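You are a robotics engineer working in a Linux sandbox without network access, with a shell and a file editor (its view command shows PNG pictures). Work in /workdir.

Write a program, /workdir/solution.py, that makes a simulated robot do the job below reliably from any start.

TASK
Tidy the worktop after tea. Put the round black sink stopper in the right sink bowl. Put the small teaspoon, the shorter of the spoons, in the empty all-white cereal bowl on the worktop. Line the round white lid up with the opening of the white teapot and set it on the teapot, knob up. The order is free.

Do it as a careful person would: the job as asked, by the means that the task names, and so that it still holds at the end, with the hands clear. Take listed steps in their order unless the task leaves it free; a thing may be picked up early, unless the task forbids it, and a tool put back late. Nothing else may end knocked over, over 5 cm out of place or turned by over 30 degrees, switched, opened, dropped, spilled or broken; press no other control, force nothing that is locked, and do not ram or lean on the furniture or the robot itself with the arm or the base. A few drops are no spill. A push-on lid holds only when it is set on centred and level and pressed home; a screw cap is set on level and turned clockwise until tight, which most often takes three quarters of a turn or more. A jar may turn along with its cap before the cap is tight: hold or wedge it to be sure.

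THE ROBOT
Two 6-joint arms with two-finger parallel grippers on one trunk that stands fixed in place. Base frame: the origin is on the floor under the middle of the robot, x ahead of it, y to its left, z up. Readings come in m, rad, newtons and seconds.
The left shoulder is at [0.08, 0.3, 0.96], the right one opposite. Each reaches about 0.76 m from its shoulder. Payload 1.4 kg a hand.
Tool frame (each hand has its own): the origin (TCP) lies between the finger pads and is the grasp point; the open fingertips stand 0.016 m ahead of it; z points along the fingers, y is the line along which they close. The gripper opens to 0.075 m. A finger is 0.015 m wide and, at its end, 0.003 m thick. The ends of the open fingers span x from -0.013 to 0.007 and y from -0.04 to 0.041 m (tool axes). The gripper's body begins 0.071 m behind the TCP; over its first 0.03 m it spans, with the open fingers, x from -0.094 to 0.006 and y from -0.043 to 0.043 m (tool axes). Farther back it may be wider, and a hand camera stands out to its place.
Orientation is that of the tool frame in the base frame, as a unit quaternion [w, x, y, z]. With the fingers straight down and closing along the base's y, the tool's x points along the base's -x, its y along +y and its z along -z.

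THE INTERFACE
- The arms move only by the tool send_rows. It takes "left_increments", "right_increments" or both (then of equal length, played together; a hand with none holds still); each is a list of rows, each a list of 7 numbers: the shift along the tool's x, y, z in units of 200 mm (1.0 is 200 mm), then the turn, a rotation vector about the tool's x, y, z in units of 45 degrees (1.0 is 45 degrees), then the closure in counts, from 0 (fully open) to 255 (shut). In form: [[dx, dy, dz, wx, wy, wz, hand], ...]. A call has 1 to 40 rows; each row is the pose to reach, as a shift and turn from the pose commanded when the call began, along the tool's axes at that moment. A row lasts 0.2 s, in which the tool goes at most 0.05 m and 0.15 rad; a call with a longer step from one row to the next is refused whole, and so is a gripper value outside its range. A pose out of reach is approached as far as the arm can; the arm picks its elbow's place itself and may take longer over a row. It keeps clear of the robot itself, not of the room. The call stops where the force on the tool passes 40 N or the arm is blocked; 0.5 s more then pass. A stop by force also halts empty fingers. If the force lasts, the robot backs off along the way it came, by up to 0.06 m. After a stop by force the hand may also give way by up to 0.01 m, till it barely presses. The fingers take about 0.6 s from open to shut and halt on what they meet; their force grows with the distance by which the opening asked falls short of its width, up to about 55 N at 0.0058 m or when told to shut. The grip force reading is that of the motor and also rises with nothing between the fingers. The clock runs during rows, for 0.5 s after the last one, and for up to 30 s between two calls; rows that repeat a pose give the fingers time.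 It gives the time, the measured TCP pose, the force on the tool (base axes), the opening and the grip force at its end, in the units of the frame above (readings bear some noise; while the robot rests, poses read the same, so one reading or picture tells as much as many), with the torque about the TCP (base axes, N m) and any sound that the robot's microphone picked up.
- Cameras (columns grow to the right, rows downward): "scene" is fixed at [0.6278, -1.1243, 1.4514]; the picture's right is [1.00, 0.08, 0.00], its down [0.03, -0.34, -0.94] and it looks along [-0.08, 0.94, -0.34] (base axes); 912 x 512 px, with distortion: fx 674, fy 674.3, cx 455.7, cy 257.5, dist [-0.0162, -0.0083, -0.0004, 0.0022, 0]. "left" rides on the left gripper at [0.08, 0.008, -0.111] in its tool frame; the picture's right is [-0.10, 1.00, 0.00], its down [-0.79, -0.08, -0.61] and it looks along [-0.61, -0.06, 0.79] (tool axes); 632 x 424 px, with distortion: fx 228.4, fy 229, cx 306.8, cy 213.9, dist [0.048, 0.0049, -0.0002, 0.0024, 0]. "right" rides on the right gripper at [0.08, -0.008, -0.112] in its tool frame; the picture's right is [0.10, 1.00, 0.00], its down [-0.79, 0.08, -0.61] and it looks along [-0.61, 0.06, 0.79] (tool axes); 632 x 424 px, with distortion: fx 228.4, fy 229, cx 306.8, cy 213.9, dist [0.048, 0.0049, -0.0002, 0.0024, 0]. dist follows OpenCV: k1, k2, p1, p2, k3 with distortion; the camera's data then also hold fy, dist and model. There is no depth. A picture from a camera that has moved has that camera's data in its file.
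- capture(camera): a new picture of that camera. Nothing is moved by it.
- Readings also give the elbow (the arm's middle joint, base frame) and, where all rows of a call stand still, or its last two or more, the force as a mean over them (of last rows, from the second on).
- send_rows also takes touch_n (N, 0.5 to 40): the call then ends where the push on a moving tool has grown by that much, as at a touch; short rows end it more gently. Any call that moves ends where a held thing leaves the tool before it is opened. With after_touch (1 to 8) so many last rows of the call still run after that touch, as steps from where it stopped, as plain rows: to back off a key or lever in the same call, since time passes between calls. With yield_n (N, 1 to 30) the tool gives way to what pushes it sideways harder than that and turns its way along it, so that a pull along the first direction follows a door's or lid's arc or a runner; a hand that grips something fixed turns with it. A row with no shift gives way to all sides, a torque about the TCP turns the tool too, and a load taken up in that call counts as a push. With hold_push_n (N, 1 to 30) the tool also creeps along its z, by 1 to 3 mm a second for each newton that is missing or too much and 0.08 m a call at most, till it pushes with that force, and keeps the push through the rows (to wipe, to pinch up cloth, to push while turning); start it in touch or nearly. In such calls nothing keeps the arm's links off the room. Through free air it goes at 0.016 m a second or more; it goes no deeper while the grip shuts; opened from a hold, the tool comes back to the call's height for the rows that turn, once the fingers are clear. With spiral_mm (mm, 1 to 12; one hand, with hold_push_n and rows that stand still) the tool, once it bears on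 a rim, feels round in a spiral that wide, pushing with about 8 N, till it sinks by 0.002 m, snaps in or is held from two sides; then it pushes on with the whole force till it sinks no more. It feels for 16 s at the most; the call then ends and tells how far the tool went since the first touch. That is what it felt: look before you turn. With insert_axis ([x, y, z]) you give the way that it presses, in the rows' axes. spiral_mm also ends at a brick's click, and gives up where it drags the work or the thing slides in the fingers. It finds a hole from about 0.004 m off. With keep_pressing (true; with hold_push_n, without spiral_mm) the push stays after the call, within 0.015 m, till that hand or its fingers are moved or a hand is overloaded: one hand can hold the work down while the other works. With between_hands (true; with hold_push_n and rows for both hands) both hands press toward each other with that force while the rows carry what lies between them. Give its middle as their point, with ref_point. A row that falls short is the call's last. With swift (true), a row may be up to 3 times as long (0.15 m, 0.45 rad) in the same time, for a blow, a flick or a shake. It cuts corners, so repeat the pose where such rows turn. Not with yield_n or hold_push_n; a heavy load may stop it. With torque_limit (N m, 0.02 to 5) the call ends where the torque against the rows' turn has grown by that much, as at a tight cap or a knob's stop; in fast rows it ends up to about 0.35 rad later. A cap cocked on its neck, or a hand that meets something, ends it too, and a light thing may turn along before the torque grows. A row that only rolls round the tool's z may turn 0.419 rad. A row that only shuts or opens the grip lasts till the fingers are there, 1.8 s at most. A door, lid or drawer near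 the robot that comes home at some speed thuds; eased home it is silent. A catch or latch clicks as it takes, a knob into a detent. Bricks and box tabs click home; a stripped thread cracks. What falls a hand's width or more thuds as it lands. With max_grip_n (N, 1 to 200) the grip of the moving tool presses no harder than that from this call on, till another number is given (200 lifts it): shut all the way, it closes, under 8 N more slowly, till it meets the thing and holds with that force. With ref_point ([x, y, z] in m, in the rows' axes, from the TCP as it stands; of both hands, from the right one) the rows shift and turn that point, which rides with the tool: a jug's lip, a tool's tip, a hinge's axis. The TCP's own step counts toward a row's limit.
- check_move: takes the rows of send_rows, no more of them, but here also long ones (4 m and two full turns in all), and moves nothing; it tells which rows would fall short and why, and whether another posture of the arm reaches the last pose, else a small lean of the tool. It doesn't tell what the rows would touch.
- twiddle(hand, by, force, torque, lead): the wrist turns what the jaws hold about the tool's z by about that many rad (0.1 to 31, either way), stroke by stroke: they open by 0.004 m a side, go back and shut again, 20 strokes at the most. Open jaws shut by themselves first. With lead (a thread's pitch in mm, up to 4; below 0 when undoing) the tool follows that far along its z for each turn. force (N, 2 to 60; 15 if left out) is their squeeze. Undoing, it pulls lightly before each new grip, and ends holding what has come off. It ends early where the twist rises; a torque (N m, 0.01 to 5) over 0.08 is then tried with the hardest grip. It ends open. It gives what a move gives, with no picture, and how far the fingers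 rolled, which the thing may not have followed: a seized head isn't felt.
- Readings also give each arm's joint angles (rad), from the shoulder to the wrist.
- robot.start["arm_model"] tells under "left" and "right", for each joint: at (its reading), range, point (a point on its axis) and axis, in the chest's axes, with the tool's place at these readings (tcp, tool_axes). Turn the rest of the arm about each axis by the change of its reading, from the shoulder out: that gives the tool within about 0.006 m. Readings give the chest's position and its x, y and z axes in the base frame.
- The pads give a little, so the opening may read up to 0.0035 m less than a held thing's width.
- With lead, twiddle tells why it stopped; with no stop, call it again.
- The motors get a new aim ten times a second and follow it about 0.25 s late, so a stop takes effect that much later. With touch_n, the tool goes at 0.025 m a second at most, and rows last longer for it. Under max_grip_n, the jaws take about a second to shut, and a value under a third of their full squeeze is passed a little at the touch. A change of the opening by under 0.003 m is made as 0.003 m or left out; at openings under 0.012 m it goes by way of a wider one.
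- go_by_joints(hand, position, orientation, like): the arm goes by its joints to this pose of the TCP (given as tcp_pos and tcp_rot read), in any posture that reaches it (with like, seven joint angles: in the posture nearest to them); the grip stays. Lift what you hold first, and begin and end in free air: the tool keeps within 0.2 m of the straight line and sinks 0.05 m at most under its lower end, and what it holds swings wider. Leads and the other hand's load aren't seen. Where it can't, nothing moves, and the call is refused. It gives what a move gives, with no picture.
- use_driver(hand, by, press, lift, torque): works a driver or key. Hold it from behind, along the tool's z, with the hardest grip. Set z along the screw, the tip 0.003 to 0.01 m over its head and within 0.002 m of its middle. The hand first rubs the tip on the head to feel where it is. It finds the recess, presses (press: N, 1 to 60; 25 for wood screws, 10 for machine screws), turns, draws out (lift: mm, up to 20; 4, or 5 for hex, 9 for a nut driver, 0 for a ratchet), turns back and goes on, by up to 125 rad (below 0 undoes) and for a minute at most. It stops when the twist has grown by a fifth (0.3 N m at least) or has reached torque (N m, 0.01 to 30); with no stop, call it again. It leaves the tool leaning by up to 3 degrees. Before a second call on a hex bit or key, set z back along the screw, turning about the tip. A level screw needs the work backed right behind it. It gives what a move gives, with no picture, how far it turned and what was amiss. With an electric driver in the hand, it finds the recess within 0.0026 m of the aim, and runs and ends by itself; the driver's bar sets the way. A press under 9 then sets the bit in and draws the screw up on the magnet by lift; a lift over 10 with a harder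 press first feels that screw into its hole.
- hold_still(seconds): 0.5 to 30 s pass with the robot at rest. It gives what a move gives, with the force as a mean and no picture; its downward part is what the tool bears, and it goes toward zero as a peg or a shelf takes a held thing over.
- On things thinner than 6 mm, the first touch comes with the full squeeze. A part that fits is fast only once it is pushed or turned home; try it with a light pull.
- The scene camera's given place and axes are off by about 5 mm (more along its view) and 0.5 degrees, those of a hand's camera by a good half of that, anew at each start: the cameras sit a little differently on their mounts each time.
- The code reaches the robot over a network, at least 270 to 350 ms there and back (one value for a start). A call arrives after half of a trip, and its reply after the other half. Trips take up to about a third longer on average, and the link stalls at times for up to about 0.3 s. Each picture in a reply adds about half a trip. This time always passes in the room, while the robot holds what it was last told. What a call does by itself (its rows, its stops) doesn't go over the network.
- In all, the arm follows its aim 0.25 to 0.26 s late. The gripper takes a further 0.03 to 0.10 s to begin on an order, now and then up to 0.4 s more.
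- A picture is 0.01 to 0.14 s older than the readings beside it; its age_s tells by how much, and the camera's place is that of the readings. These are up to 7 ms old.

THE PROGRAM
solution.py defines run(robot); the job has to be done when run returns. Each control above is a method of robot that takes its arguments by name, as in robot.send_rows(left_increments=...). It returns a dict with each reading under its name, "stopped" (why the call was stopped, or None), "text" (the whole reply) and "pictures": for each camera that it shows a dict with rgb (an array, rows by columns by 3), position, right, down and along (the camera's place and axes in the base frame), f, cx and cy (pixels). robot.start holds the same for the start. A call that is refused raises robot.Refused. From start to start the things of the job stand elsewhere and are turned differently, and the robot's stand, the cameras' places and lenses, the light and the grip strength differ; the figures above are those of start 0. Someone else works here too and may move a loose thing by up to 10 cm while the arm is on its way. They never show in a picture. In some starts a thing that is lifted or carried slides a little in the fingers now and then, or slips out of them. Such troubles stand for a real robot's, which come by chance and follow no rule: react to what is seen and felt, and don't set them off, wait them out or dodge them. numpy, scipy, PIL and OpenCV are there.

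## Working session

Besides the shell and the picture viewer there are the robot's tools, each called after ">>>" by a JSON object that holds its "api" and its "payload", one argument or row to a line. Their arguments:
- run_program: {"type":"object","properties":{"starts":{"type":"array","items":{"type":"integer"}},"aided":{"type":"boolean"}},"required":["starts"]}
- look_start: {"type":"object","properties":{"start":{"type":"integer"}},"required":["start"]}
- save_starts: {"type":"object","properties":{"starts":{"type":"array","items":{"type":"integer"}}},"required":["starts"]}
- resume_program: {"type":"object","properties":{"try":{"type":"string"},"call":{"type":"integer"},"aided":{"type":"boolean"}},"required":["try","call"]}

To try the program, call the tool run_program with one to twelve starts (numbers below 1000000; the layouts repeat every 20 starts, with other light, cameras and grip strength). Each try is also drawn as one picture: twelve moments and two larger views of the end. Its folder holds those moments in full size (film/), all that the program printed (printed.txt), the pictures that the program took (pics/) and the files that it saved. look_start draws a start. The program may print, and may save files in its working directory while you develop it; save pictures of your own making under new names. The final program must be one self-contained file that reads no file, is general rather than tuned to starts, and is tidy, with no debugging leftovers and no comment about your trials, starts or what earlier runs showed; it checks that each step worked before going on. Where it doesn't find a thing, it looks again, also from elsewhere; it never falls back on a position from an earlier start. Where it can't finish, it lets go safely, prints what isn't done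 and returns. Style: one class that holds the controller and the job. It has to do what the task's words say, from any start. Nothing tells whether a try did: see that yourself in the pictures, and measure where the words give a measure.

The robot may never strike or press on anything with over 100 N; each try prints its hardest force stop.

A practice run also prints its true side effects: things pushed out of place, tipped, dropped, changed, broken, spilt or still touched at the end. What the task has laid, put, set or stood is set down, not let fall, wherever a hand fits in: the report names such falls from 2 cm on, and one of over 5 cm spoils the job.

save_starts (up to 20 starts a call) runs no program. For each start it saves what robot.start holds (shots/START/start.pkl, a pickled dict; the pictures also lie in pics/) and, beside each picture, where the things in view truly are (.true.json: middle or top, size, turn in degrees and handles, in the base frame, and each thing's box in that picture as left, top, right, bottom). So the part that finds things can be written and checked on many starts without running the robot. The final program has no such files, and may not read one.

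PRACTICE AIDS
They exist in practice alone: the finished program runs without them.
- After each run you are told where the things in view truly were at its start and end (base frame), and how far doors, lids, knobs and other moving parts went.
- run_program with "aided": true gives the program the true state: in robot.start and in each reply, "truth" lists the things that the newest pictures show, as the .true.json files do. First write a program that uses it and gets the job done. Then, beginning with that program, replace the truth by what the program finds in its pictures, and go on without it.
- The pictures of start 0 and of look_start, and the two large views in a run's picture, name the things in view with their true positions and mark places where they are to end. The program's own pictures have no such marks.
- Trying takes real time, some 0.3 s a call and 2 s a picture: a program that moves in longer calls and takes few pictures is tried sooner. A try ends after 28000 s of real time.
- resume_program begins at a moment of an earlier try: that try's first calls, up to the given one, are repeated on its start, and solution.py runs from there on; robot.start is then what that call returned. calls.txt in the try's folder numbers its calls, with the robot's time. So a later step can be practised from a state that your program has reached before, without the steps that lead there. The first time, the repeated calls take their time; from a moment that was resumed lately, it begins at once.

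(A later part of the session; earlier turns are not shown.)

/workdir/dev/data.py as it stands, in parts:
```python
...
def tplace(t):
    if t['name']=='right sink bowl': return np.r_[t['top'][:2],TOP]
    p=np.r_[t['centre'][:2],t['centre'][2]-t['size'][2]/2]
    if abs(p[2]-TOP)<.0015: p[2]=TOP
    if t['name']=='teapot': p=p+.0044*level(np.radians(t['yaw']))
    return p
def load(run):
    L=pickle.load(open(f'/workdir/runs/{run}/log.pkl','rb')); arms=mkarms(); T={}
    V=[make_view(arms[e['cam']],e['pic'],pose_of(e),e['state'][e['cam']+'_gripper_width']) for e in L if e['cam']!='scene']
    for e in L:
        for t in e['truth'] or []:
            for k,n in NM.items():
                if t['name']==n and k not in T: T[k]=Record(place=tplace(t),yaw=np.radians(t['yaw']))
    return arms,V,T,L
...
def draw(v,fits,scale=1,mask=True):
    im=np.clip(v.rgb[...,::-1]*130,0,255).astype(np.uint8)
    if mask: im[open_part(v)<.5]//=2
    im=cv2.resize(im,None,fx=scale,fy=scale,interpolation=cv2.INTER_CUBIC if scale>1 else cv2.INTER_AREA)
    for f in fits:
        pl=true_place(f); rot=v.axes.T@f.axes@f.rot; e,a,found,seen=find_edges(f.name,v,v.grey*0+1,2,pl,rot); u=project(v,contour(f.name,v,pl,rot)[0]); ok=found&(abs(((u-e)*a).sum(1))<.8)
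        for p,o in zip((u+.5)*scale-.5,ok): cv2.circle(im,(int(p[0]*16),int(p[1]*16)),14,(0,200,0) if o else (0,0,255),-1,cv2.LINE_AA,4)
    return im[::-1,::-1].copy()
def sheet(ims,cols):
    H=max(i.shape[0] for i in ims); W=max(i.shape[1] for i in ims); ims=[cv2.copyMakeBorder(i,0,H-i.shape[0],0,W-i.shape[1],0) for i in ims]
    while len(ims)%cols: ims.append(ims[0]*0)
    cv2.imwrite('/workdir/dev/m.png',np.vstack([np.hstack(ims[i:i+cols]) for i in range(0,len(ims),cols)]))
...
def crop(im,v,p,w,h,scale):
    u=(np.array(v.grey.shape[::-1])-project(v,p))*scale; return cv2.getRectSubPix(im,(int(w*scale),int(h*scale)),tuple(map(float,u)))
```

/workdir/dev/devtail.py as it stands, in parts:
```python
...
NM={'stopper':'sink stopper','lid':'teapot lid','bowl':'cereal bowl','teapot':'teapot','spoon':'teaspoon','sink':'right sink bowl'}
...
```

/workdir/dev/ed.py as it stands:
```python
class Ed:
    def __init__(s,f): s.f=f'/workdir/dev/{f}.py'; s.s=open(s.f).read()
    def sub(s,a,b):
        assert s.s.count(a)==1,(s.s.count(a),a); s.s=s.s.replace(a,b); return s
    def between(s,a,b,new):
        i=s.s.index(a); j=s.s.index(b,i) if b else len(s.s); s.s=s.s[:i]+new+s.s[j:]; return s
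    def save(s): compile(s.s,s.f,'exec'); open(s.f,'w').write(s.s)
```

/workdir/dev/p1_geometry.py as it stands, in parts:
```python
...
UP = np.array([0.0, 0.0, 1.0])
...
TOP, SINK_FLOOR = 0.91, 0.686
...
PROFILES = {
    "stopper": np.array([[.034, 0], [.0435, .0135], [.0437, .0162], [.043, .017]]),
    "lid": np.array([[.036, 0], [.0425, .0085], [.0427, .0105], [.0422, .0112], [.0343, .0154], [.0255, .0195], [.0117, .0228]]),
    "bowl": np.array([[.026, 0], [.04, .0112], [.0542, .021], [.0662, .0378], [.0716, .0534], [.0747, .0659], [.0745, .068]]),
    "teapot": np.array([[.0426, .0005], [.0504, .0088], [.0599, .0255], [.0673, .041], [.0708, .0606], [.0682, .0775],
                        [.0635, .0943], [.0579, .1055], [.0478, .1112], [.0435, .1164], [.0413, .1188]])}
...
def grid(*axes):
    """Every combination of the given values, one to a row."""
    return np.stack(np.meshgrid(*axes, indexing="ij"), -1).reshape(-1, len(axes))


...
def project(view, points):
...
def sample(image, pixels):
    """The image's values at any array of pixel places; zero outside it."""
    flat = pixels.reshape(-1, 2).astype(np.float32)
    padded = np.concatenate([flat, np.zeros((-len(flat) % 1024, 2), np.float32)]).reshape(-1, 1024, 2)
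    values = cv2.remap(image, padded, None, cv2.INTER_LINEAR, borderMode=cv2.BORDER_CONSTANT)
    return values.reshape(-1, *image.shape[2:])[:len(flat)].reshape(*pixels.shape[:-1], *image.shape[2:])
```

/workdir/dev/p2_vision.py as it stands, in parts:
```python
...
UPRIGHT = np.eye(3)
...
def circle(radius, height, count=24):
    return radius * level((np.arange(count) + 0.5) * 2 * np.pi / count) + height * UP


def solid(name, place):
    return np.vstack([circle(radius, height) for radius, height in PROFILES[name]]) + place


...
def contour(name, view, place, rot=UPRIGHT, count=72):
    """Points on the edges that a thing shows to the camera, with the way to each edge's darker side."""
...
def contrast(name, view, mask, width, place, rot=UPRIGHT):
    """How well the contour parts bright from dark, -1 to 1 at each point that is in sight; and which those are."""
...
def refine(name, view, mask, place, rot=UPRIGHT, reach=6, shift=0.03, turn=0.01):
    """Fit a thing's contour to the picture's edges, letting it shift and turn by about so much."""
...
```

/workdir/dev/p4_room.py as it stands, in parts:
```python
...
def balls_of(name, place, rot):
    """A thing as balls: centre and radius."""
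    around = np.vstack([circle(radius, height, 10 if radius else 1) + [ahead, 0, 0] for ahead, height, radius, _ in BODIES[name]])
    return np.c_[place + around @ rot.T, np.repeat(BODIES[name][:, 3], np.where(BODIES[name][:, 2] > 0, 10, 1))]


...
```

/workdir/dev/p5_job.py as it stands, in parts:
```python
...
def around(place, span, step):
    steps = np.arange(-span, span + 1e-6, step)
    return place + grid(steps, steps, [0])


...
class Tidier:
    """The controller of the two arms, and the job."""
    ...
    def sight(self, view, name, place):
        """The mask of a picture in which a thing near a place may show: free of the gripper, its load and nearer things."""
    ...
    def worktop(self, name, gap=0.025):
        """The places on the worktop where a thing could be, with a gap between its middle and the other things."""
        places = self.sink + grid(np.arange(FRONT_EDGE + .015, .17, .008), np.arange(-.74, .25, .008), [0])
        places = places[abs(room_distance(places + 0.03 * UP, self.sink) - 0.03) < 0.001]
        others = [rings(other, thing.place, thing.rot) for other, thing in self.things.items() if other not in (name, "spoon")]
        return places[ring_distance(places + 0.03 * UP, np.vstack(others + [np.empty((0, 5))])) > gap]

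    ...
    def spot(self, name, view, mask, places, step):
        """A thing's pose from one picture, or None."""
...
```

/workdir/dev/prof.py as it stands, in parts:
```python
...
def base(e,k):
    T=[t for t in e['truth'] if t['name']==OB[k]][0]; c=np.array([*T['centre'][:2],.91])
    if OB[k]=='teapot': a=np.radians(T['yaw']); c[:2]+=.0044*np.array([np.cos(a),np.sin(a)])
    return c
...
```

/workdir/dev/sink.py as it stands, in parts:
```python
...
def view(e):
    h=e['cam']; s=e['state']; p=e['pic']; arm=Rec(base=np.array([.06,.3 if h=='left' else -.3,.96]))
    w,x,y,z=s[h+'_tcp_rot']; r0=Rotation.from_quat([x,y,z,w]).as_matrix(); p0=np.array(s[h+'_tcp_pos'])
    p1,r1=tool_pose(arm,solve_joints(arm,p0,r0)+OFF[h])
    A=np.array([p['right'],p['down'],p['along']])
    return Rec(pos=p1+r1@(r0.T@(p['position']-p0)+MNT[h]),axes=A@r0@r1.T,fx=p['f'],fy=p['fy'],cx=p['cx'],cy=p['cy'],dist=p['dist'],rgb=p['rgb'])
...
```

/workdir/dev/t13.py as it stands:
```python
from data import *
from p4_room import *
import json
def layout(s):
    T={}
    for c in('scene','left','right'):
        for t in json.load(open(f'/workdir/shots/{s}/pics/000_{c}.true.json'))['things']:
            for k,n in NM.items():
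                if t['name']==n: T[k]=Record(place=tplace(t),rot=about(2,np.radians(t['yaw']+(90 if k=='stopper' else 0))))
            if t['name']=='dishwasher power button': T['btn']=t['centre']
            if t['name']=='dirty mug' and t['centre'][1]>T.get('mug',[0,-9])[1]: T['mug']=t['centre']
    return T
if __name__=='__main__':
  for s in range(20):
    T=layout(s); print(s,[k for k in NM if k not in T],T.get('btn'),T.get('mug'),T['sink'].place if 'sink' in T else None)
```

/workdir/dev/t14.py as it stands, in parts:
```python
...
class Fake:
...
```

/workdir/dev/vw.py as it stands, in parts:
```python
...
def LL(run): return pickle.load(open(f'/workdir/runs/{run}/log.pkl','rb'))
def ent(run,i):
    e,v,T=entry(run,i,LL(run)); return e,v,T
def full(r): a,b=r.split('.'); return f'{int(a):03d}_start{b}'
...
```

```bash
cd /workdir; cat runs/016_start6/trace.txt; echo; cat runs/016_start19/trace.txt
```

```text
[28] survey 8 [0.736 0.222] teapot e[10,-7,1] yaw6 | bowl e[8,-8,0] | lid e[10,-5,0] | stopper e[13,-2,0] yaw-3 | spoon e[5,-8,0] yaw-0
[30] look #8 l stopper e[15,-9,1] yaw-87 q0.72 d0.22
[34] look #9 l stopper e[15,-4,3] yaw-3 q0.62 d0.19
[44] lower 10 [0.5,0.1,7.9] push [ -2   0 -16] F [ 2 -2  7]
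[45] grip 0.0
[46] FAIL stow stopper: the fingers missed the stopper
   [52] TRUTH sink stopper [0.479, 0.287, 0.918] -> [0.483, 0.29, 0.918] 58.0 0
[52] look #10 r spoon e[5,-12,0] yaw-1 q0.64 d0.20
[55] look #11 r spoon e[3,-13,0] yaw0 q0.59 d0.17
[64] lower 9 [0.1,-0.4,0.9] push [-1  1 -6] F [-4  1  0]
[65] grip 0.0024
[71] look #13 r bowl e[6,-14,-2] q0.60 d0.25
[92] lower 19 [0.6,0.1,2.3] push [-10   0 -27] F [1 0 2]
   [97] TRUTH teaspoon [0.67, -0.176, 1.057] -> [0.718, -0.25, 0.957] -171.0 35
[100] look #15 r lid e[10,-3,3] q0.87 d0.19
[115] lower 12 [0.4,0.1,0.6] push [-2 -1 -8] F [0 0 1]
[116] grip 0.0184
[121] look #16 r teapot e[14,-13,0] yaw6 q0.45 d0.32
[123] lid in hand #17 q0.76 [3.2,0.7,-1.0]
      rim q0.70 [-4.5,2.1,0.5]
[125] lid in hand #18 q0.77 [0.1,0.3,-0.1]
[133] lower 8 [-0.0,0.2,3.1] push [  0   2 -15] F [-8 -3  0]
   [138] TRUTH teapot lid [0.744, -0.032, 1.07] -> [0.743, -0.025, 1.039] -171.0 0
[138] seam q0.92 [2.5,0.9,1.3] [0.009 0.015]
[142] look #20 l stopper e[15,-8,2] yaw2 q0.80 d0.22
[145] look #21 l stopper e[15,-7,1] yaw-4 q0.79 d0.18
[156] lower 11 [1.4,0.7,0.8] push [-3 -1 -8] F [0 0 4]
[157] grip 0.002
[168] lower 7 [1.5,-0.2,28.2] push [ -9   2 -22] F [3 0 3]
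   [173] TRUTH sink stopper [0.483, 0.291, 0.955] -> [0.655, 0.194, 0.694] 17.0 0
      dish q0.98 [10.2,-5.6,21.5]
[176] end 380.1 cpu 24 pics 24

[28] survey 8 [0.672 0.278] teapot e[-2,-1,1] yaw2 | bowl e[-3,-1,0] | lid e[-3,0,0] | stopper e[-2,1,0] yaw-6 | spoon e[-4,-4,0] yaw1
[30] look #8 l stopper e[-3,0,-2] yaw6 q0.72 d0.19
[33] look #9 l stopper e[-3,0,-1] yaw6 q0.64 d0.19
[44] lower 11 [-0.1,-0.1,2.0] push [ 5 -1 -7] F [-4  1  1]
[45] grip 0.002
[60] lower 11 [0.9,-0.2,7.8] push [ -8  -1 -18] F [-2  0  5]
   [65] TRUTH sink stopper [0.434, 0.285, 0.956] -> [0.588, 0.319, 0.694] -15.0 0
      dish q0.79 [-1.8,2.8,0.5]
[69] look #12 r spoon e[-10,-1,0] yaw-1 q0.61 d0.21
[72] look #13 r spoon e[-6,-2,0] yaw1 q0.67 d0.18
[84] lower 12 [0.6,0.1,1.4] push [ -2  -1 -12] F [2 1 5]
[85] grip 0.0055
[90] look #15 r bowl e[-2,-7,1] q0.92 d0.24
[106] lower 14 [0.3,0.6,5.5] push [ -4  -1 -17] F [2 1 3]
   [111] TRUTH teaspoon [0.707, -0.228, 1.058] -> [0.728, -0.176, 0.957] -166.0 34
[114] look #17 r lid e[-2,2,4] q0.78 d0.21
[127] lower 10 [0.2,-0.7,0.8] push [ 0 -1 -6] F [0 0 2]
[128] grip 0.0185
[132] look #18 r teapot e[-1,-1,2] yaw2 q0.44 d0.30
[135] lid in hand #19 q0.74 [0.6,0.2,-1.0]
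      rim q0.77 [2.1,-3.6,0.1]
[137] lid in hand #20 q0.76 [0.0,0.2,0.1]
[147] lower 10 [0.9,1.5,3.7] push [ -2  -3 -24] F [4 2 4]
   [148] STOP fit_lid/fit_lid/let_go/grip/grip/play None [('right hand out of reach, approached as far as the arm can', "row 1 (row 1: the arm can't take that pose from this posture; short by 0.0 m and 0.07 rad)")]
[148] FAIL fit lid: right hand out of reach, approached as far as the arm can
   [155] TRUTH teapot lid [0.693, 0.033, 1.063] -> [0.7, 0.033, 1.039] 111.0 0
[155] look #21 l lid MISSED
[158] look #22 r lid MISSED
[161] look #23 l lid MISSED
[165] look #24 r lid MISSED
[168] look #25 r lid MISSED
[172] look #26 l lid MISSED
[176] look #27 l lid MISSED
[180] look #28 r lid MISSED
[183] look #29 r lid MISSED
[186] look #30 r lid MISSED
[189] look #31 l lid MISSED
[191] look #32 l lid MISSED
[191] FAIL fit lid: the lid was not found
[195] look #33 r lid MISSED
[199] look #34 l lid MISSED
[202] look #35 l lid MISSED
[205] look #36 r lid MISSED
[209] look #37 r lid MISSED
[212] look #38 r lid MISSED
[215] look #39 r lid MISSED
[217] look #40 r lid MISSED
[221] look #41 l lid MISSED
[224] look #42 l lid MISSED
[226] look #43 l lid MISSED
[228] look #44 l lid MISSED
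[228] FAIL fit lid: the lid was not found
[231] end 531.2 cpu 28 pics 45
```

```bash
cd /workdir/dev; cat > t23.py <<'E'
from vw import *
for r in sys.argv[1:]:
    L=LL(full(r)); prev={}
    for i,e in enumerate(L):
        T={k:tplace(t) for t in e['truth'] or [] for k,n in NM.items() if t['name']==n and k!='sink'}
        out=[]
        for n,t in e['things'].items():
            if n not in prev or np.linalg.norm(prev[n]-t.place)>.008: out.append(f'{n}->{t.place[:2].round(3)} q{getattr(t,"quality",0):.2f} T{T[n][:2].round(3) if n in T else None}')
            prev[n]=t.place.copy()
        if out: print(r,i,e['tag'].split('/')[-2:],*out)
E
python t23.py 16.13 16.17 16.6 16.19 15.6
```

```text
16.13 8 ['look', 'look'] teapot->[ 0.706 -0.007] q0.00 T[ 0.7  -0.01] bowl->[ 0.664 -0.169] q0.00 T[ 0.658 -0.172] lid->[0.427 0.072] q0.00 T[0.421 0.069] stopper->[0.429 0.237] q0.00 T[0.423 0.233] spoon->[ 0.46  -0.191] q0.36 T[ 0.457 -0.192]
16.13 14 ['stow_spoon'] lid->[0.452 0.176] q0.69 T[0.421 0.069]
16.13 32 ['look', 'look'] lid->[0.425 0.071] q1.00 T[0.421 0.069]
16.17 8 ['look', 'look'] teapot->[ 0.691 -0.042] q0.00 T[ 0.692 -0.042] bowl->[ 0.678 -0.254] q0.00 T[ 0.679 -0.255] lid->[ 0.462 -0.041] q0.00 T[ 0.464 -0.042] stopper->[0.491 0.15 ] q0.00 T[0.493 0.148] spoon->[ 0.521 -0.221] q0.40 T[ 0.524 -0.227]
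16.17 19 ['look', 'look'] teapot->[ 0.711 -0.042] q0.49 T[ 0.692 -0.042]
16.17 20 ['line_up', 'peep'] teapot->[ 0.693 -0.043] q0.65 T[ 0.692 -0.042]
16.6 8 ['look', 'look'] teapot->[ 0.753 -0.035] q0.00 T[ 0.743 -0.028] bowl->[ 0.697 -0.254] q0.00 T[ 0.689 -0.246] lid->[0.536 0.009] q0.00 T[0.526 0.014] stopper->[0.492 0.285] q0.00 T[0.479 0.287] spoon->[ 0.477 -0.271] q0.40 T[ 0.472 -0.263]
16.19 8 ['look', 'look'] teapot->[0.694 0.032] q0.00 T[0.697 0.033] bowl->[ 0.697 -0.181] q0.00 T[ 0.7  -0.18] lid->[0.448 0.085] q0.00 T[0.451 0.085] stopper->[0.434 0.285] q0.00 T[0.436 0.284] spoon->[ 0.502 -0.176] q0.42 T[ 0.506 -0.172]
15.6 8 ['look', 'look'] teapot->[ 0.752 -0.035] q0.00 T[ 0.743 -0.028] bowl->[ 0.696 -0.254] q0.00 T[ 0.689 -0.246] lid->[0.536 0.009] q0.00 T[0.526 0.014] stopper->[0.491 0.284] q0.00 T[0.479 0.287] spoon->[ 0.477 -0.271] q0.39 T[ 0.472 -0.263]
15.6 10 ['stow_stopper'] lid->[ 0.547 -0.019] q0.75 T[0.526 0.014]
```

```bash
cd /workdir/dev; cat > t24.py <<'E'
# local + global detection of every standing thing in every logged picture
from vw import *
import t14
from multiprocessing import Pool
def cases(run):
    L=LL(run); base=L[8]['things']; T0={}
    for e in L[:8]:
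        for t in e['truth'] or []:
            for k,n in NM.items():
                if t['name']==n and k!='sink': T0[k]=tplace(t)
    now=dict(T0)
    for i in range(8,len(L)):
        e,v,T=ent(run,i)
        for k,t in T.items():
            if k!='sink': now[k]=tplace(t)
        things={k:Record(place=base[k].place+now[k]-T0[k],rot=base[k].rot) for k in base if k in T0 and abs(now[k][2]-TOP)<.002 and not(e['load'] and e['load'].name==k)}
        J=Tidier(t14.Fake()); J.sink=e['sink']; J.things=things
        yield i,e,v,J
def work(run):
    out=[]
    for i,e,v,J in cases(run):
        for n,th in J.things.items():
            if n=='spoon': vis=sample(J.sight(v,n,th.place),project(v,balls_of(n,th.place,th.rot)[:,:3])).mean()
            else: vis=sample(J.sight(v,n,th.place),project(v,solid(n,th.place))).mean()
            d=np.linalg.norm(th.place-v.pos); t0=time.time()
            a=J.spot(n,v,J.sight(v,n,th.place),around(th.place,.02,.005),.005) if vis>.3 else None
            b=J.spot(n,v,J.sight(v,n,None),J.worktop(n),.007)
            f=lambda r:(r.quality,np.linalg.norm(r.place-th.place),np.linalg.norm(r.place-v.pos)) if r else (0,np.nan,np.nan)
            out.append((run,i,n,d,vis,*f(a),*f(b),time.time()-t0))
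    return out
if __name__=='__main__':
    runs=[full(r) for r in sys.argv[1:]]
    with Pool(2) as p: R=sum(p.map(work,runs,1),[])
    pickle.dump(R,open('t24.pkl','wb'))
E
export OMP_NUM_THREADS=1 OPENBLAS_NUM_THREADS=1; time python t24.py 15.0 15.1 15.12 15.6 16.6 16.13 16.17 16.19
cat > t25.py <<'E'
import pickle,numpy as np
R=pickle.load(open('t24.pkl','rb'))
for n in('stopper','lid','bowl','teapot','spoon'):
    print(n)
    A=np.array([r[3:] for r in R if r[2]==n])
    for lo,hi in((0,.25),(.25,.35),(.35,.45),(.45,2)):
        B=A[(A[:,0]>=lo)&(A[:,0]<hi)&(A[:,1]>.75)]
        if len(B): print(f'  d{lo}-{hi} n={len(B)} local miss {(B[:,2]==0).sum()} q10/50 {np.percentile(B[:,2],[10,50]).round(2)} err50/90/max {np.nanpercentile(B[:,3]*1e3,[50,90,100]).round()} | global ok {(B[:,6]<.025).sum()} q10 {np.percentile(B[:,5],10):.2f} wrong {(B[:,6]>=.025).sum()}')
    W=A[A[:,6]>=.025]; print('  wrong: q,dist',sorted([(round(w[5],2),round(w[7],2)) for w in W.tolist()])[::-1][:12],len(W),'of',len(A),'t',A[:,8].mean().round(2))
E
python t25.py
```

```text
stopper
  d0-0.25 n=20 local miss 0 q10/50 [0.63 0.79] err50/90/max [3. 7. 8.] | global ok 17 q10 0.53 wrong 1
  d0.45-2 n=1 local miss 0 q10/50 [1. 1.] err50/90/max [9. 9. 9.] | global ok 1 q10 1.00 wrong 0
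  wrong: q,dist [(0.69, 0.66), (0.65, 0.86), (0.59, 0.82)] 3 of 37 t 0.15
lid
  d0-0.25 n=7 local miss 0 q10/50 [0.8  0.87] err50/90/max [3. 5. 5.] | global ok 7 q10 0.81 wrong 0
  d0.25-0.35 n=11 local miss 2 q10/50 [0.   0.68] err50/90/max [3. 6. 6.] | global ok 9 q10 0.54 wrong 2
  d0.35-0.45 n=10 local miss 2 q10/50 [0.  0.6] err50/90/max [24. 36. 37.] | global ok 3 q10 0.47 wrong 6
  d0.45-2 n=1 local miss 0 q10/50 [0.66 0.66] err50/90/max [6. 6. 6.] | global ok 1 q10 0.66 wrong 0
  wrong: q,dist [(0.82, 0.46), (0.78, 0.44), (0.77, 0.45), (0.75, 0.44), (0.73, 0.44), (0.69, 0.46), (0.64, 0.36), (0.54, 0.37)] 8 of 107 t 0.08
bowl
  d0-0.25 n=11 local miss 0 q10/50 [0.42 0.92] err50/90/max [4. 6. 8.] | global ok 10 q10 0.57 wrong 0
  d0.25-0.35 n=17 local miss 5 q10/50 [0.  0.6] err50/90/max [ 3. 12. 18.] | global ok 11 q10 0.00 wrong 2
  d0.35-0.45 n=2 local miss 0 q10/50 [0.97 0.98] err50/90/max [4. 6. 7.] | global ok 2 q10 0.97 wrong 0
  d0.45-2 n=10 local miss 8 q10/50 [0. 0.] err50/90/max [18. 18. 18.] | global ok 0 q10 0.36 wrong 9
  wrong: q,dist [(0.88, 0.57), (0.72, 0.44), (0.69, 0.59), (0.65, 0.52), (0.63, 0.78), (0.63, 0.17), (0.62, 0.92), (0.6, 0.49), (0.59, 0.86), (0.58, 0.6), (0.55, 0.89), (0.54, 0.94)] 28 of 175 t 0.08
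teapot
  d0.25-0.35 n=11 local miss 0 q10/50 [0.44 0.55] err50/90/max [ 4. 13. 14.] | global ok 9 q10 0.00 wrong 0
  d0.35-0.45 n=17 local miss 7 q10/50 [0.   0.45] err50/90/max [ 4. 16. 20.] | global ok 7 q10 0.00 wrong 2
  d0.45-2 n=12 local miss 4 q10/50 [0.   0.41] err50/90/max [12. 23. 29.] | global ok 3 q10 0.00 wrong 4
  wrong: q,dist [(0.77, 0.23), (0.59, 0.53), (0.58, 0.55), (0.53, 0.52), (0.52, 0.4), (0.52, 0.22), (0.5, 0.6), (0.5, 0.53), (0.5, 0.48), (0.5, 0.22), (0.43, 0.54), (0.43, 0.52)] 19 of 175 t 0.1
spoon
  d0-0.25 n=16 local miss 0 q10/50 [0.48 0.6 ] err50/90/max [4. 5. 7.] | global ok 16 q10 0.49 wrong 0
  d0.45-2 n=9 local miss 9 q10/50 [0. 0.] err50/90/max [nan nan nan] | global ok 0 q10 0.26 wrong 8
  wrong: q,dist [(0.44, 0.25), (0.42, 0.24), (0.41, 0.29), (0.4, 0.25), (0.39, 0.23), (0.39, 0.21), (0.39, 0.2), (0.39, 0.2), (0.37, 0.21), (0.36, 0.27), (0.36, 0.25), (0.36, 0.22)] 18 of 48 t 0.33
real	0m34.560s
user	0m58.853s
sys	0m3.738s
numpy/lib/_nanfunctions_impl.py:1406: RuntimeWarning: All-NaN slice encountered
  return _nanquantile_unchecked(
```

```bash
cd /workdir/dev; python - <<'E'
import pickle,numpy as np
R=pickle.load(open('t24.pkl','rb'))
for r in R:
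    if r[2] in('bowl','lid','teapot') and r[4]>.75 and r[3]<.36 and (r[5]<.6 or r[6]>.008): print(r[0],r[1],r[2],np.round(r[3:11],3))
E
python vw.py 3 0.6 16.13:13 16.17:15 16.6:13 15.6:9 16.19:18 16.17:18
```

```text
015_start0 9 lid [0.324 1.    0.549 0.004 0.326 0.536 0.004 0.327]
015_start0 10 lid [0.32  1.    0.571 0.006 0.326 0.535 0.005 0.324]
015_start1 14 bowl [0.301 1.    0.43  0.018 0.318 0.443 0.063 0.361]
015_start1 14 lid [0.313 1.    0.      nan   nan 0.643 0.048 0.361]
015_start1 15 bowl [0.298 1.    0.      nan   nan 0.      nan   nan]
015_start1 15 lid [0.312 1.    0.      nan   nan 0.537 0.055 0.366]
015_start1 21 teapot [0.28  0.902 0.487 0.002 0.278 0.48  0.002 0.278]
015_start12 18 bowl [0.248 0.907 0.416 0.006 0.253 0.699 0.003 0.248]
015_start12 20 teapot [0.278 0.917 0.548 0.005 0.277 0.562 0.005 0.277]
015_start6 14 bowl [0.244 1.    0.39  0.003 0.244 0.      nan   nan]
015_start6 16 teapot [0.32  0.78  0.414 0.013 0.33  0.662 0.01  0.326]
016_start6 13 teapot [0.326 0.762 0.672 0.008 0.323 0.      nan   nan]
016_start6 13 bowl [0.253 1.    0.596 0.007 0.254 0.942 0.007 0.252]
016_start6 14 bowl [0.215 0.964 0.947 0.008 0.211 0.94  0.008 0.211]
016_start6 15 teapot [0.34  0.887 0.539 0.014 0.351 0.591 0.015 0.352]
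016_start6 16 teapot [0.319 0.961 0.454 0.007 0.317 0.      nan   nan]
016_start13 13 bowl [0.34  0.969 0.      nan   nan 0.      nan   nan]
016_start13 13 lid [0.358 1.    0.      nan   nan 0.69  0.107 0.464]
016_start13 14 bowl [0.347 0.949 0.      nan   nan 0.      nan   nan]
016_start13 34 teapot [0.31  1.    0.588 0.002 0.31  0.585 0.002 0.31 ]
016_start17 13 bowl [0.283 0.855 0.504 0.013 0.294 0.408 0.053 0.332]
016_start17 14 bowl [0.291 0.976 0.505 0.003 0.291 0.537 0.025 0.315]
016_start17 15 bowl [0.254 1.    0.      nan   nan 0.      nan   nan]
016_start19 18 teapot [0.303 1.    0.438 0.002 0.304 0.426 0.002 0.304]
016_start19 29 bowl [0.283 0.772 0.      nan   nan 0.434 0.014 0.287]
```

View /workdir/dev/m.png

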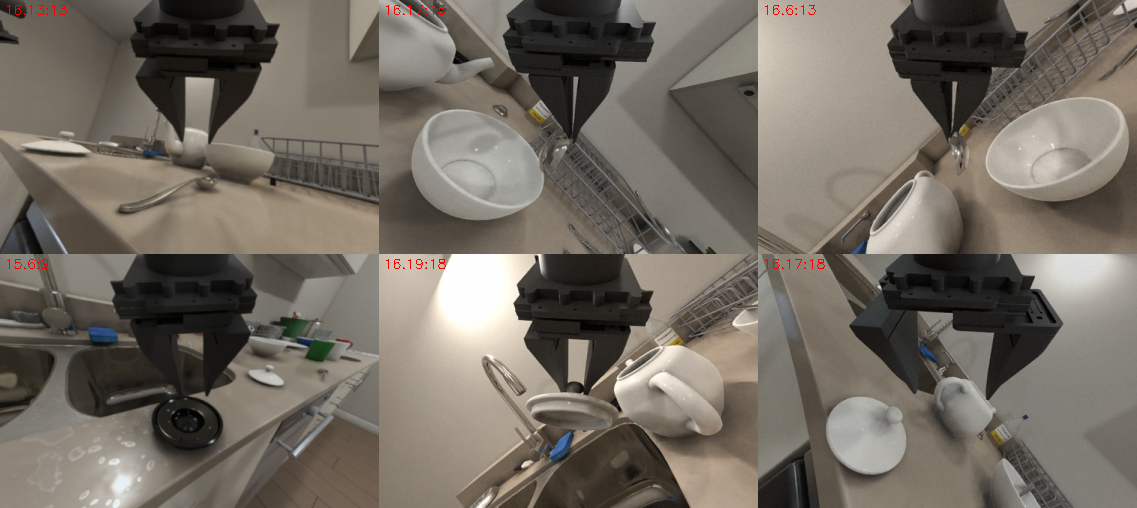

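```bash
cd /workdir/dev; cat > t26.py <<'E'
from t24 import *
import p2_vision
def get(r,i):
    for j,e,v,J in cases(full(r)):
        if j==i: return e,v,J
if __name__=='__main__':
    ims=[]
    for a in sys.argv[1:]:
        r,i,n=a.split(':'); e,v,J=get(r,int(i)); th=J.things[n]; m=J.sight(v,n,th.place); P=around(th.place,.02,.005)
        sc=contrast(n,v,m,.005,P)[0].mean(-1); print(a,'coarse',sc.max().round(2),P[sc.argmax()]-th.place)
        f=refine(n,v,m,P[sc.argmax()],UPRIGHT,np.clip(1.2*.005*v.fx/np.linalg.norm(th.place-v.pos),3,10)); print('  ',f'q{f.quality:.2f} seen{f.seen:.2f}',f.place-th.place,f.rot[:,2])
        im=draw(v,[f],2,False); w=np.clip(v.white*100,0,255).astype(np.uint8)*(.5+.5*m); w=cv2.resize(np.dstack([w.astype(np.uint8)]*3),None,fx=2,fy=2)[::-1,::-1].copy()
        ims+=[crop(x,v,th.place+.04*UP,240,200,2) for x in(im,w)]
    sheet(ims,4)
E
python t26.py 16.17:15:bowl 16.6:13:bowl 15.6:14:bowl 15.12:18:bowl 16.19:18:teapot 16.6:16:teapot
```

```text
16.17:15:bowl coarse 0.93 [-0.005  0.     0.   ]
   q0.36 seen0.92 [-0.005 -0.001  0.003] [-0.035  0.016  0.999]
16.6:13:bowl coarse 0.99 [ 0.    -0.005  0.   ]
   q0.60 seen1.00 [-0.002 -0.006 -0.002] [0.018 0.003 1.   ]
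15.6:14:bowl coarse 0.96 [0. 0. 0.]
   q0.39 seen1.00 [ 0.001 -0.002 -0.002] [0.003 0.046 0.999]
15.12:18:bowl coarse 0.71 [0.005 0.    0.   ]
   q0.41 seen0.78 [ 0.006 -0.002 -0.003] [-0.019  0.022  1.   ]
16.19:18:teapot coarse 0.8 [ 0.    -0.005  0.   ]
   q0.44 seen1.00 [ 0.001 -0.     0.002] [-0.015 -0.012  1.   ]
16.6:16:teapot coarse 0.39 [ 0.005 -0.01   0.   ]
   q0.46 seen0.85 [ 0.004 -0.005 -0.001] [-0.032 -0.017  0.999]
```

View /workdir/dev/m.png

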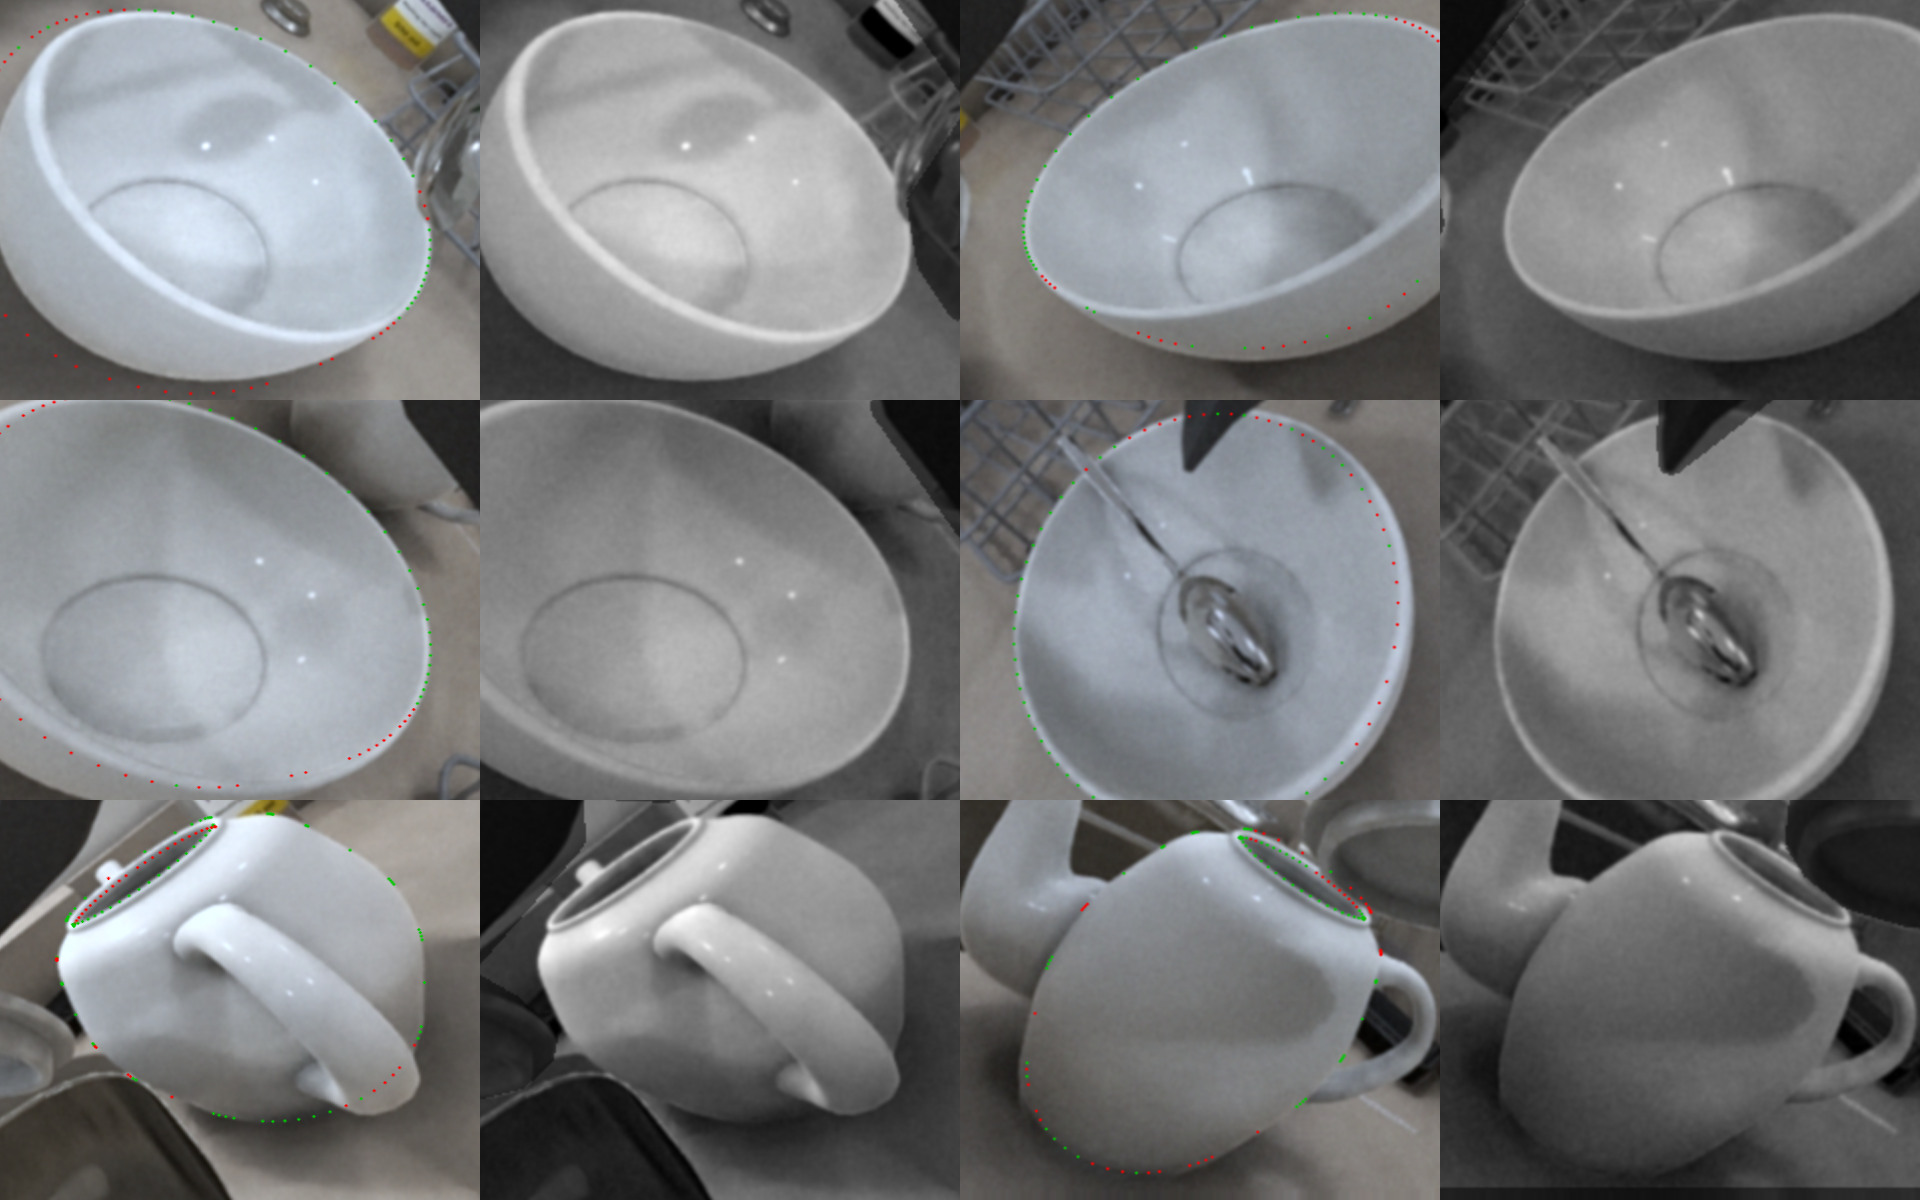

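```bash
cd /workdir/dev; python - <<'E'
from ed import Ed
Ed('p2_vision').sub('''        place = places[scores.argmax()]
        reach = np.clip(1.2 * width * view.fx / np.linalg.norm(place - view.pos), 3, 10)
        fits.append(refine(name, view, mask, place, rot, reach, turn=turn))
        scores[np.linalg.norm(places - place, axis=1) < 3 * width] = -1
''','''        place = places[scores.argmax()]
        scores[np.linalg.norm(places - place, axis=1) < 3 * width] = -1
        for size in width * np.array([0.7, 0.5, 0.35, 0.35]) if name in PROFILES else []:
            trials = place + size * grid(*[[0, -1, 1]] * 3)
            place = trials[contrast(name, view, mask, size, trials, rot)[0].mean(-1).argmax()]
        reach = np.clip(1.2 * width * view.fx / np.linalg.norm(place - view.pos), 3, 10)
        fits.append(refine(name, view, mask, place, rot, reach, turn=turn))
''').sub("view.pos[2] > TOP + 0.16","view.pos[2] > TOP + 0.22").save()
E
export OMP_NUM_THREADS=1 OPENBLAS_NUM_THREADS=1; python t24.py 15.0 15.1 15.12 15.6 16.6 16.13 16.17 16.19; python t25.py 2>/dev/null
cat > t27.py <<'E'
from t26 import *
R=pickle.load(open('t24.pkl','rb')); ims=[]; n=sys.argv[1]
for r in sorted([r for r in R if r[2]==n and r[9]>=.025],key=lambda r:-r[8])[:12]:
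    a=r[0].split('_start'); e,v,J=get(f'{int(a[0])}.{a[1]}',r[1]); s=J.spot(n,v,J.sight(v,n,None),J.worktop(n),.007); im=raw(e,1)
    for u in np.array(v.grey.shape[::-1])-project(v,balls_of(n,s.place,s.rot)[:,:3] if n=='spoon' else contour(n,v,s.place)[0]): cv2.circle(im,tuple(map(int,u)),1,(0,0,255),-1)
    im=crop(im,v,s.place,260,200,1); cv2.putText(im,f'{a[0]}.{a[1]}:{r[1]} {r[8]:.2f}',(4,14),0,.45,(0,0,255),1); ims.append(im)
sheet(ims,4)
E
python t27.py spoon
```

```text
stopper
  d0-0.25 n=20 local miss 0 q10/50 [0.66 0.79] err50/90/max [3. 7. 8.] | global ok 20 q10 0.64 wrong 0
  d0.45-2 n=1 local miss 0 q10/50 [1. 1.] err50/90/max [9. 9. 9.] | global ok 1 q10 1.00 wrong 0
  wrong: q,dist [(0.55, 0.64), (0.53, 0.45), (0.49, 0.85)] 3 of 37 t 0.15
lid
  d0-0.25 n=7 local miss 0 q10/50 [0.81 0.87] err50/90/max [3. 5. 5.] | global ok 7 q10 0.81 wrong 0
  d0.25-0.35 n=11 local miss 2 q10/50 [0.   0.66] err50/90/max [4. 5. 6.] | global ok 9 q10 0.52 wrong 2
  d0.35-0.45 n=10 local miss 1 q10/50 [0.47 0.6 ] err50/90/max [26. 34. 34.] | global ok 4 q10 0.52 wrong 6
  d0.45-2 n=1 local miss 0 q10/50 [0.66 0.66] err50/90/max [6. 6. 6.] | global ok 1 q10 0.67 wrong 0
  wrong: q,dist [(0.8, 0.46), (0.76, 0.44), (0.76, 0.44), (0.75, 0.44), (0.69, 0.44), (0.67, 0.36), (0.61, 0.46), (0.51, 0.37), (0.39, 0.87)] 9 of 107 t 0.09
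bowl
  d0-0.25 n=11 local miss 0 q10/50 [0.85 0.91] err50/90/max [4. 7. 8.] | global ok 11 q10 0.82 wrong 0
  d0.25-0.35 n=17 local miss 4 q10/50 [0.   0.72] err50/90/max [ 3. 19. 29.] | global ok 11 q10 0.00 wrong 3
  d0.35-0.45 n=2 local miss 0 q10/50 [0.97 0.97] err50/90/max [4. 6. 7.] | global ok 2 q10 0.97 wrong 0
  d0.45-2 n=10 local miss 8 q10/50 [0. 0.] err50/90/max [20. 24. 25.] | global ok 0 q10 0.49 wrong 10
  wrong: q,dist [(0.85, 0.56), (0.73, 0.52), (0.7, 0.66), (0.7, 0.59), (0.7, 0.18), (0.69, 0.65), (0.66, 0.95), (0.65, 0.78), (0.64, 0.6), (0.64, 0.59), (0.58, 0.32), (0.57, 0.86)] 33 of 175 t 0.08
teapot
  d0.25-0.35 n=11 local miss 0 q10/50 [0.47 0.65] err50/90/max [ 4. 10. 15.] | global ok 10 q10 0.47 wrong 0
  d0.35-0.45 n=17 local miss 6 q10/50 [0.   0.42] err50/90/max [ 3. 20. 21.] | global ok 8 q10 0.00 wrong 2
  d0.45-2 n=12 local miss 2 q10/50 [0.04 0.47] err50/90/max [22. 28. 30.] | global ok 2 q10 0.00 wrong 7
  wrong: q,dist [(0.63, 0.53), (0.59, 0.53), (0.59, 0.22), (0.58, 0.46), (0.57, 0.5), (0.56, 0.54), (0.56, 0.45), (0.55, 0.24), (0.53, 0.52), (0.53, 0.5), (0.51, 0.64), (0.51, 0.48)] 28 of 175 t 0.09
spoon
  d0-0.25 n=16 local miss 0 q10/50 [0.48 0.6 ] err50/90/max [4. 5. 7.] | global ok 16 q10 0.49 wrong 0
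  d0.45-2 n=9 local miss 9 q10/50 [0. 0.] err50/90/max [nan nan nan] | global ok 0 q10 0.26 wrong 8
  wrong: q,dist [(0.44, 0.25), (0.42, 0.24), (0.41, 0.29), (0.4, 0.25), (0.39, 0.23), (0.39, 0.21), (0.39, 0.2), (0.39, 0.2), (0.37, 0.21), (0.36, 0.27), (0.36, 0.25), (0.36, 0.22)] 18 of 48 t 0.31
```

View /workdir/dev/m.png

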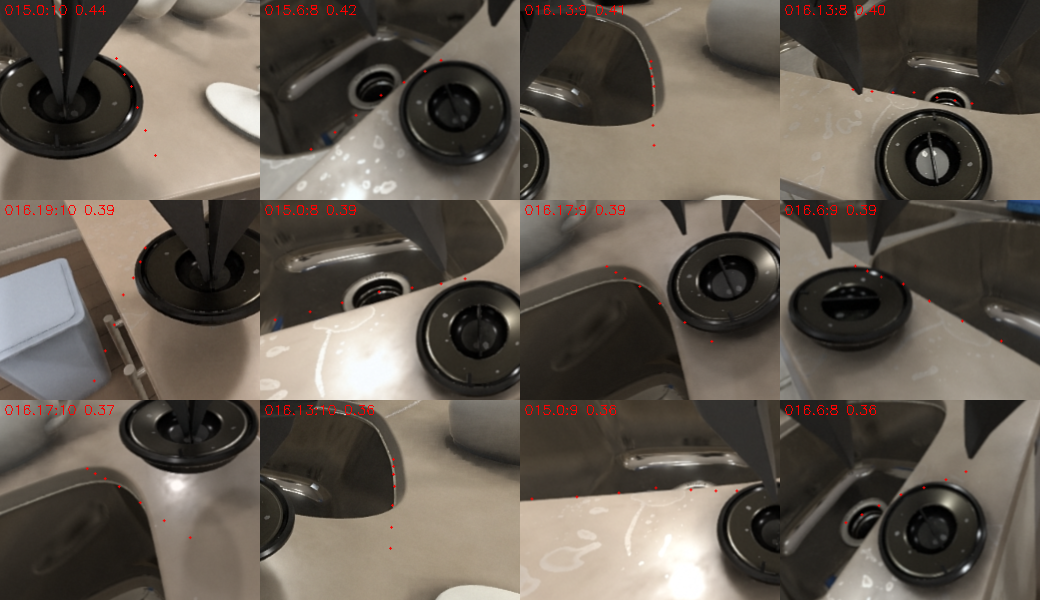

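```bash
cd /workdir/dev; python - <<'E'
import pickle,numpy as np
s=pickle.load(open('/workdir/shots/0/start.pkl','rb'))
for j in s['arm_model']['right']['joints'] if 'joints' in s['arm_model']['right'] else s['arm_model']['right']: print(j)
C=pickle.load(open('/workdir/runs/016_start19/calls.pkl','rb'))
for n in range(137,151): k,c,o=C[n-1]; print(n,k,o.get('right_joint angles'),o.get('right_tcp_pos'),o.get('right_gripper_width'),o.get('clock'))
print(C[147][2].keys())
E
sed -n 140,150p ../runs/016_start19/calls.txt | cut -c1-250
```

```text
at
range
point
axis
slides
tcp
tool_axes
137 capture None None None None
138 send_rows [0.475, 0.935, 0.0, 0.716, 0.037, 1.525, -0.019] [0.6928, 0.0324, 1.0853] 0.0185 301.0
139 send_rows [0.473, 0.916, 0.0, 0.794, -0.033, 1.518, -0.019] [0.6925, 0.0327, 1.0768] 0.0185 302.8
140 send_rows [0.475, 0.902, 0.0, 0.84, -0.084, 1.52, -0.019] [0.6919, 0.0328, 1.0762] 0.0185 304.7
141 send_rows [0.475, 0.897, 0.0, 0.85, -0.089, 1.52, -0.019] [0.6912, 0.0324, 1.0755] 0.0185 306.7
142 send_rows [0.475, 0.899, 0.0, 0.85, -0.082, 1.518, -0.017] [0.6908, 0.0328, 1.0742] 0.0185 308.6
143 send_rows [0.475, 0.899, 0.0, 0.848, -0.082, 1.518, -0.017] [0.691, 0.0328, 1.0741] 0.0185 310.5
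144 send_rows [0.473, 0.904, 0.0, 0.846, -0.093, 1.52, -0.017] [0.6925, 0.0328, 1.0734] 0.0185 312.5
145 send_rows [0.475, 0.906, 0.0, 0.848, -0.099, 1.52, -0.017] [0.6927, 0.0334, 1.0733] 0.0185 314.3
146 send_rows [0.475, 0.906, 0.0, 0.852, -0.106, 1.52, -0.017] [0.6927, 0.0341, 1.0735] 0.0185 316.2
147 send_rows [0.476, 0.904, 0.0, 0.852, -0.105, 1.522, -0.017] [0.6924, 0.0344, 1.0735] 0.0185 318.1
148 send_rows [0.476, 0.904, 0.0, 0.853, -0.106, 1.52, -0.017] [0.6923, 0.0344, 1.0745] 0.0506 319.9
149 go_by_joints [0.476, 0.904, 0.0, 0.853, -0.106, 1.52, -0.017] [0.6923, 0.0344, 1.0744] 0.0506 320.9
150 send_rows [0.475, 0.958, 0.0, 0.552, 0.122, 1.518, -0.017] [0.6912, 0.0336, 1.1277] 0.0506 323.9
dict_keys(['stopped', 'clock', 'left_tcp_pos', 'left_tcp_rot', 'left_contact_force', 'left_mean force', 'left_wrist_torque', 'left_gripper_width', 'left_grasp_force', 'left_joint angles', 'left_elbow', 'right_tcp_pos', 'right_tcp_rot', 'right_contact_force', 'right_mean force', 'right_wrist_torque', 'right_gripper_width', 'right_grasp_force', 'right_joint angles', 'right_elbow', 'right hand out of reach, approached as far as the arm can', "right joints allow a turn about the tool's z of", 'chest position', 'chest axes'])
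140 304.7 s send_rows
141 306.7 s send_rows
142 308.6 s send_rows
143 310.5 s send_rows
144 312.5 s send_rows
145 314.3 s send_rows
146 316.2 s send_rows
147 318.1 s send_rows
148 319.9 s send_rows
149 320.9 s go_by_joints
150 323.9 s send_rows
```

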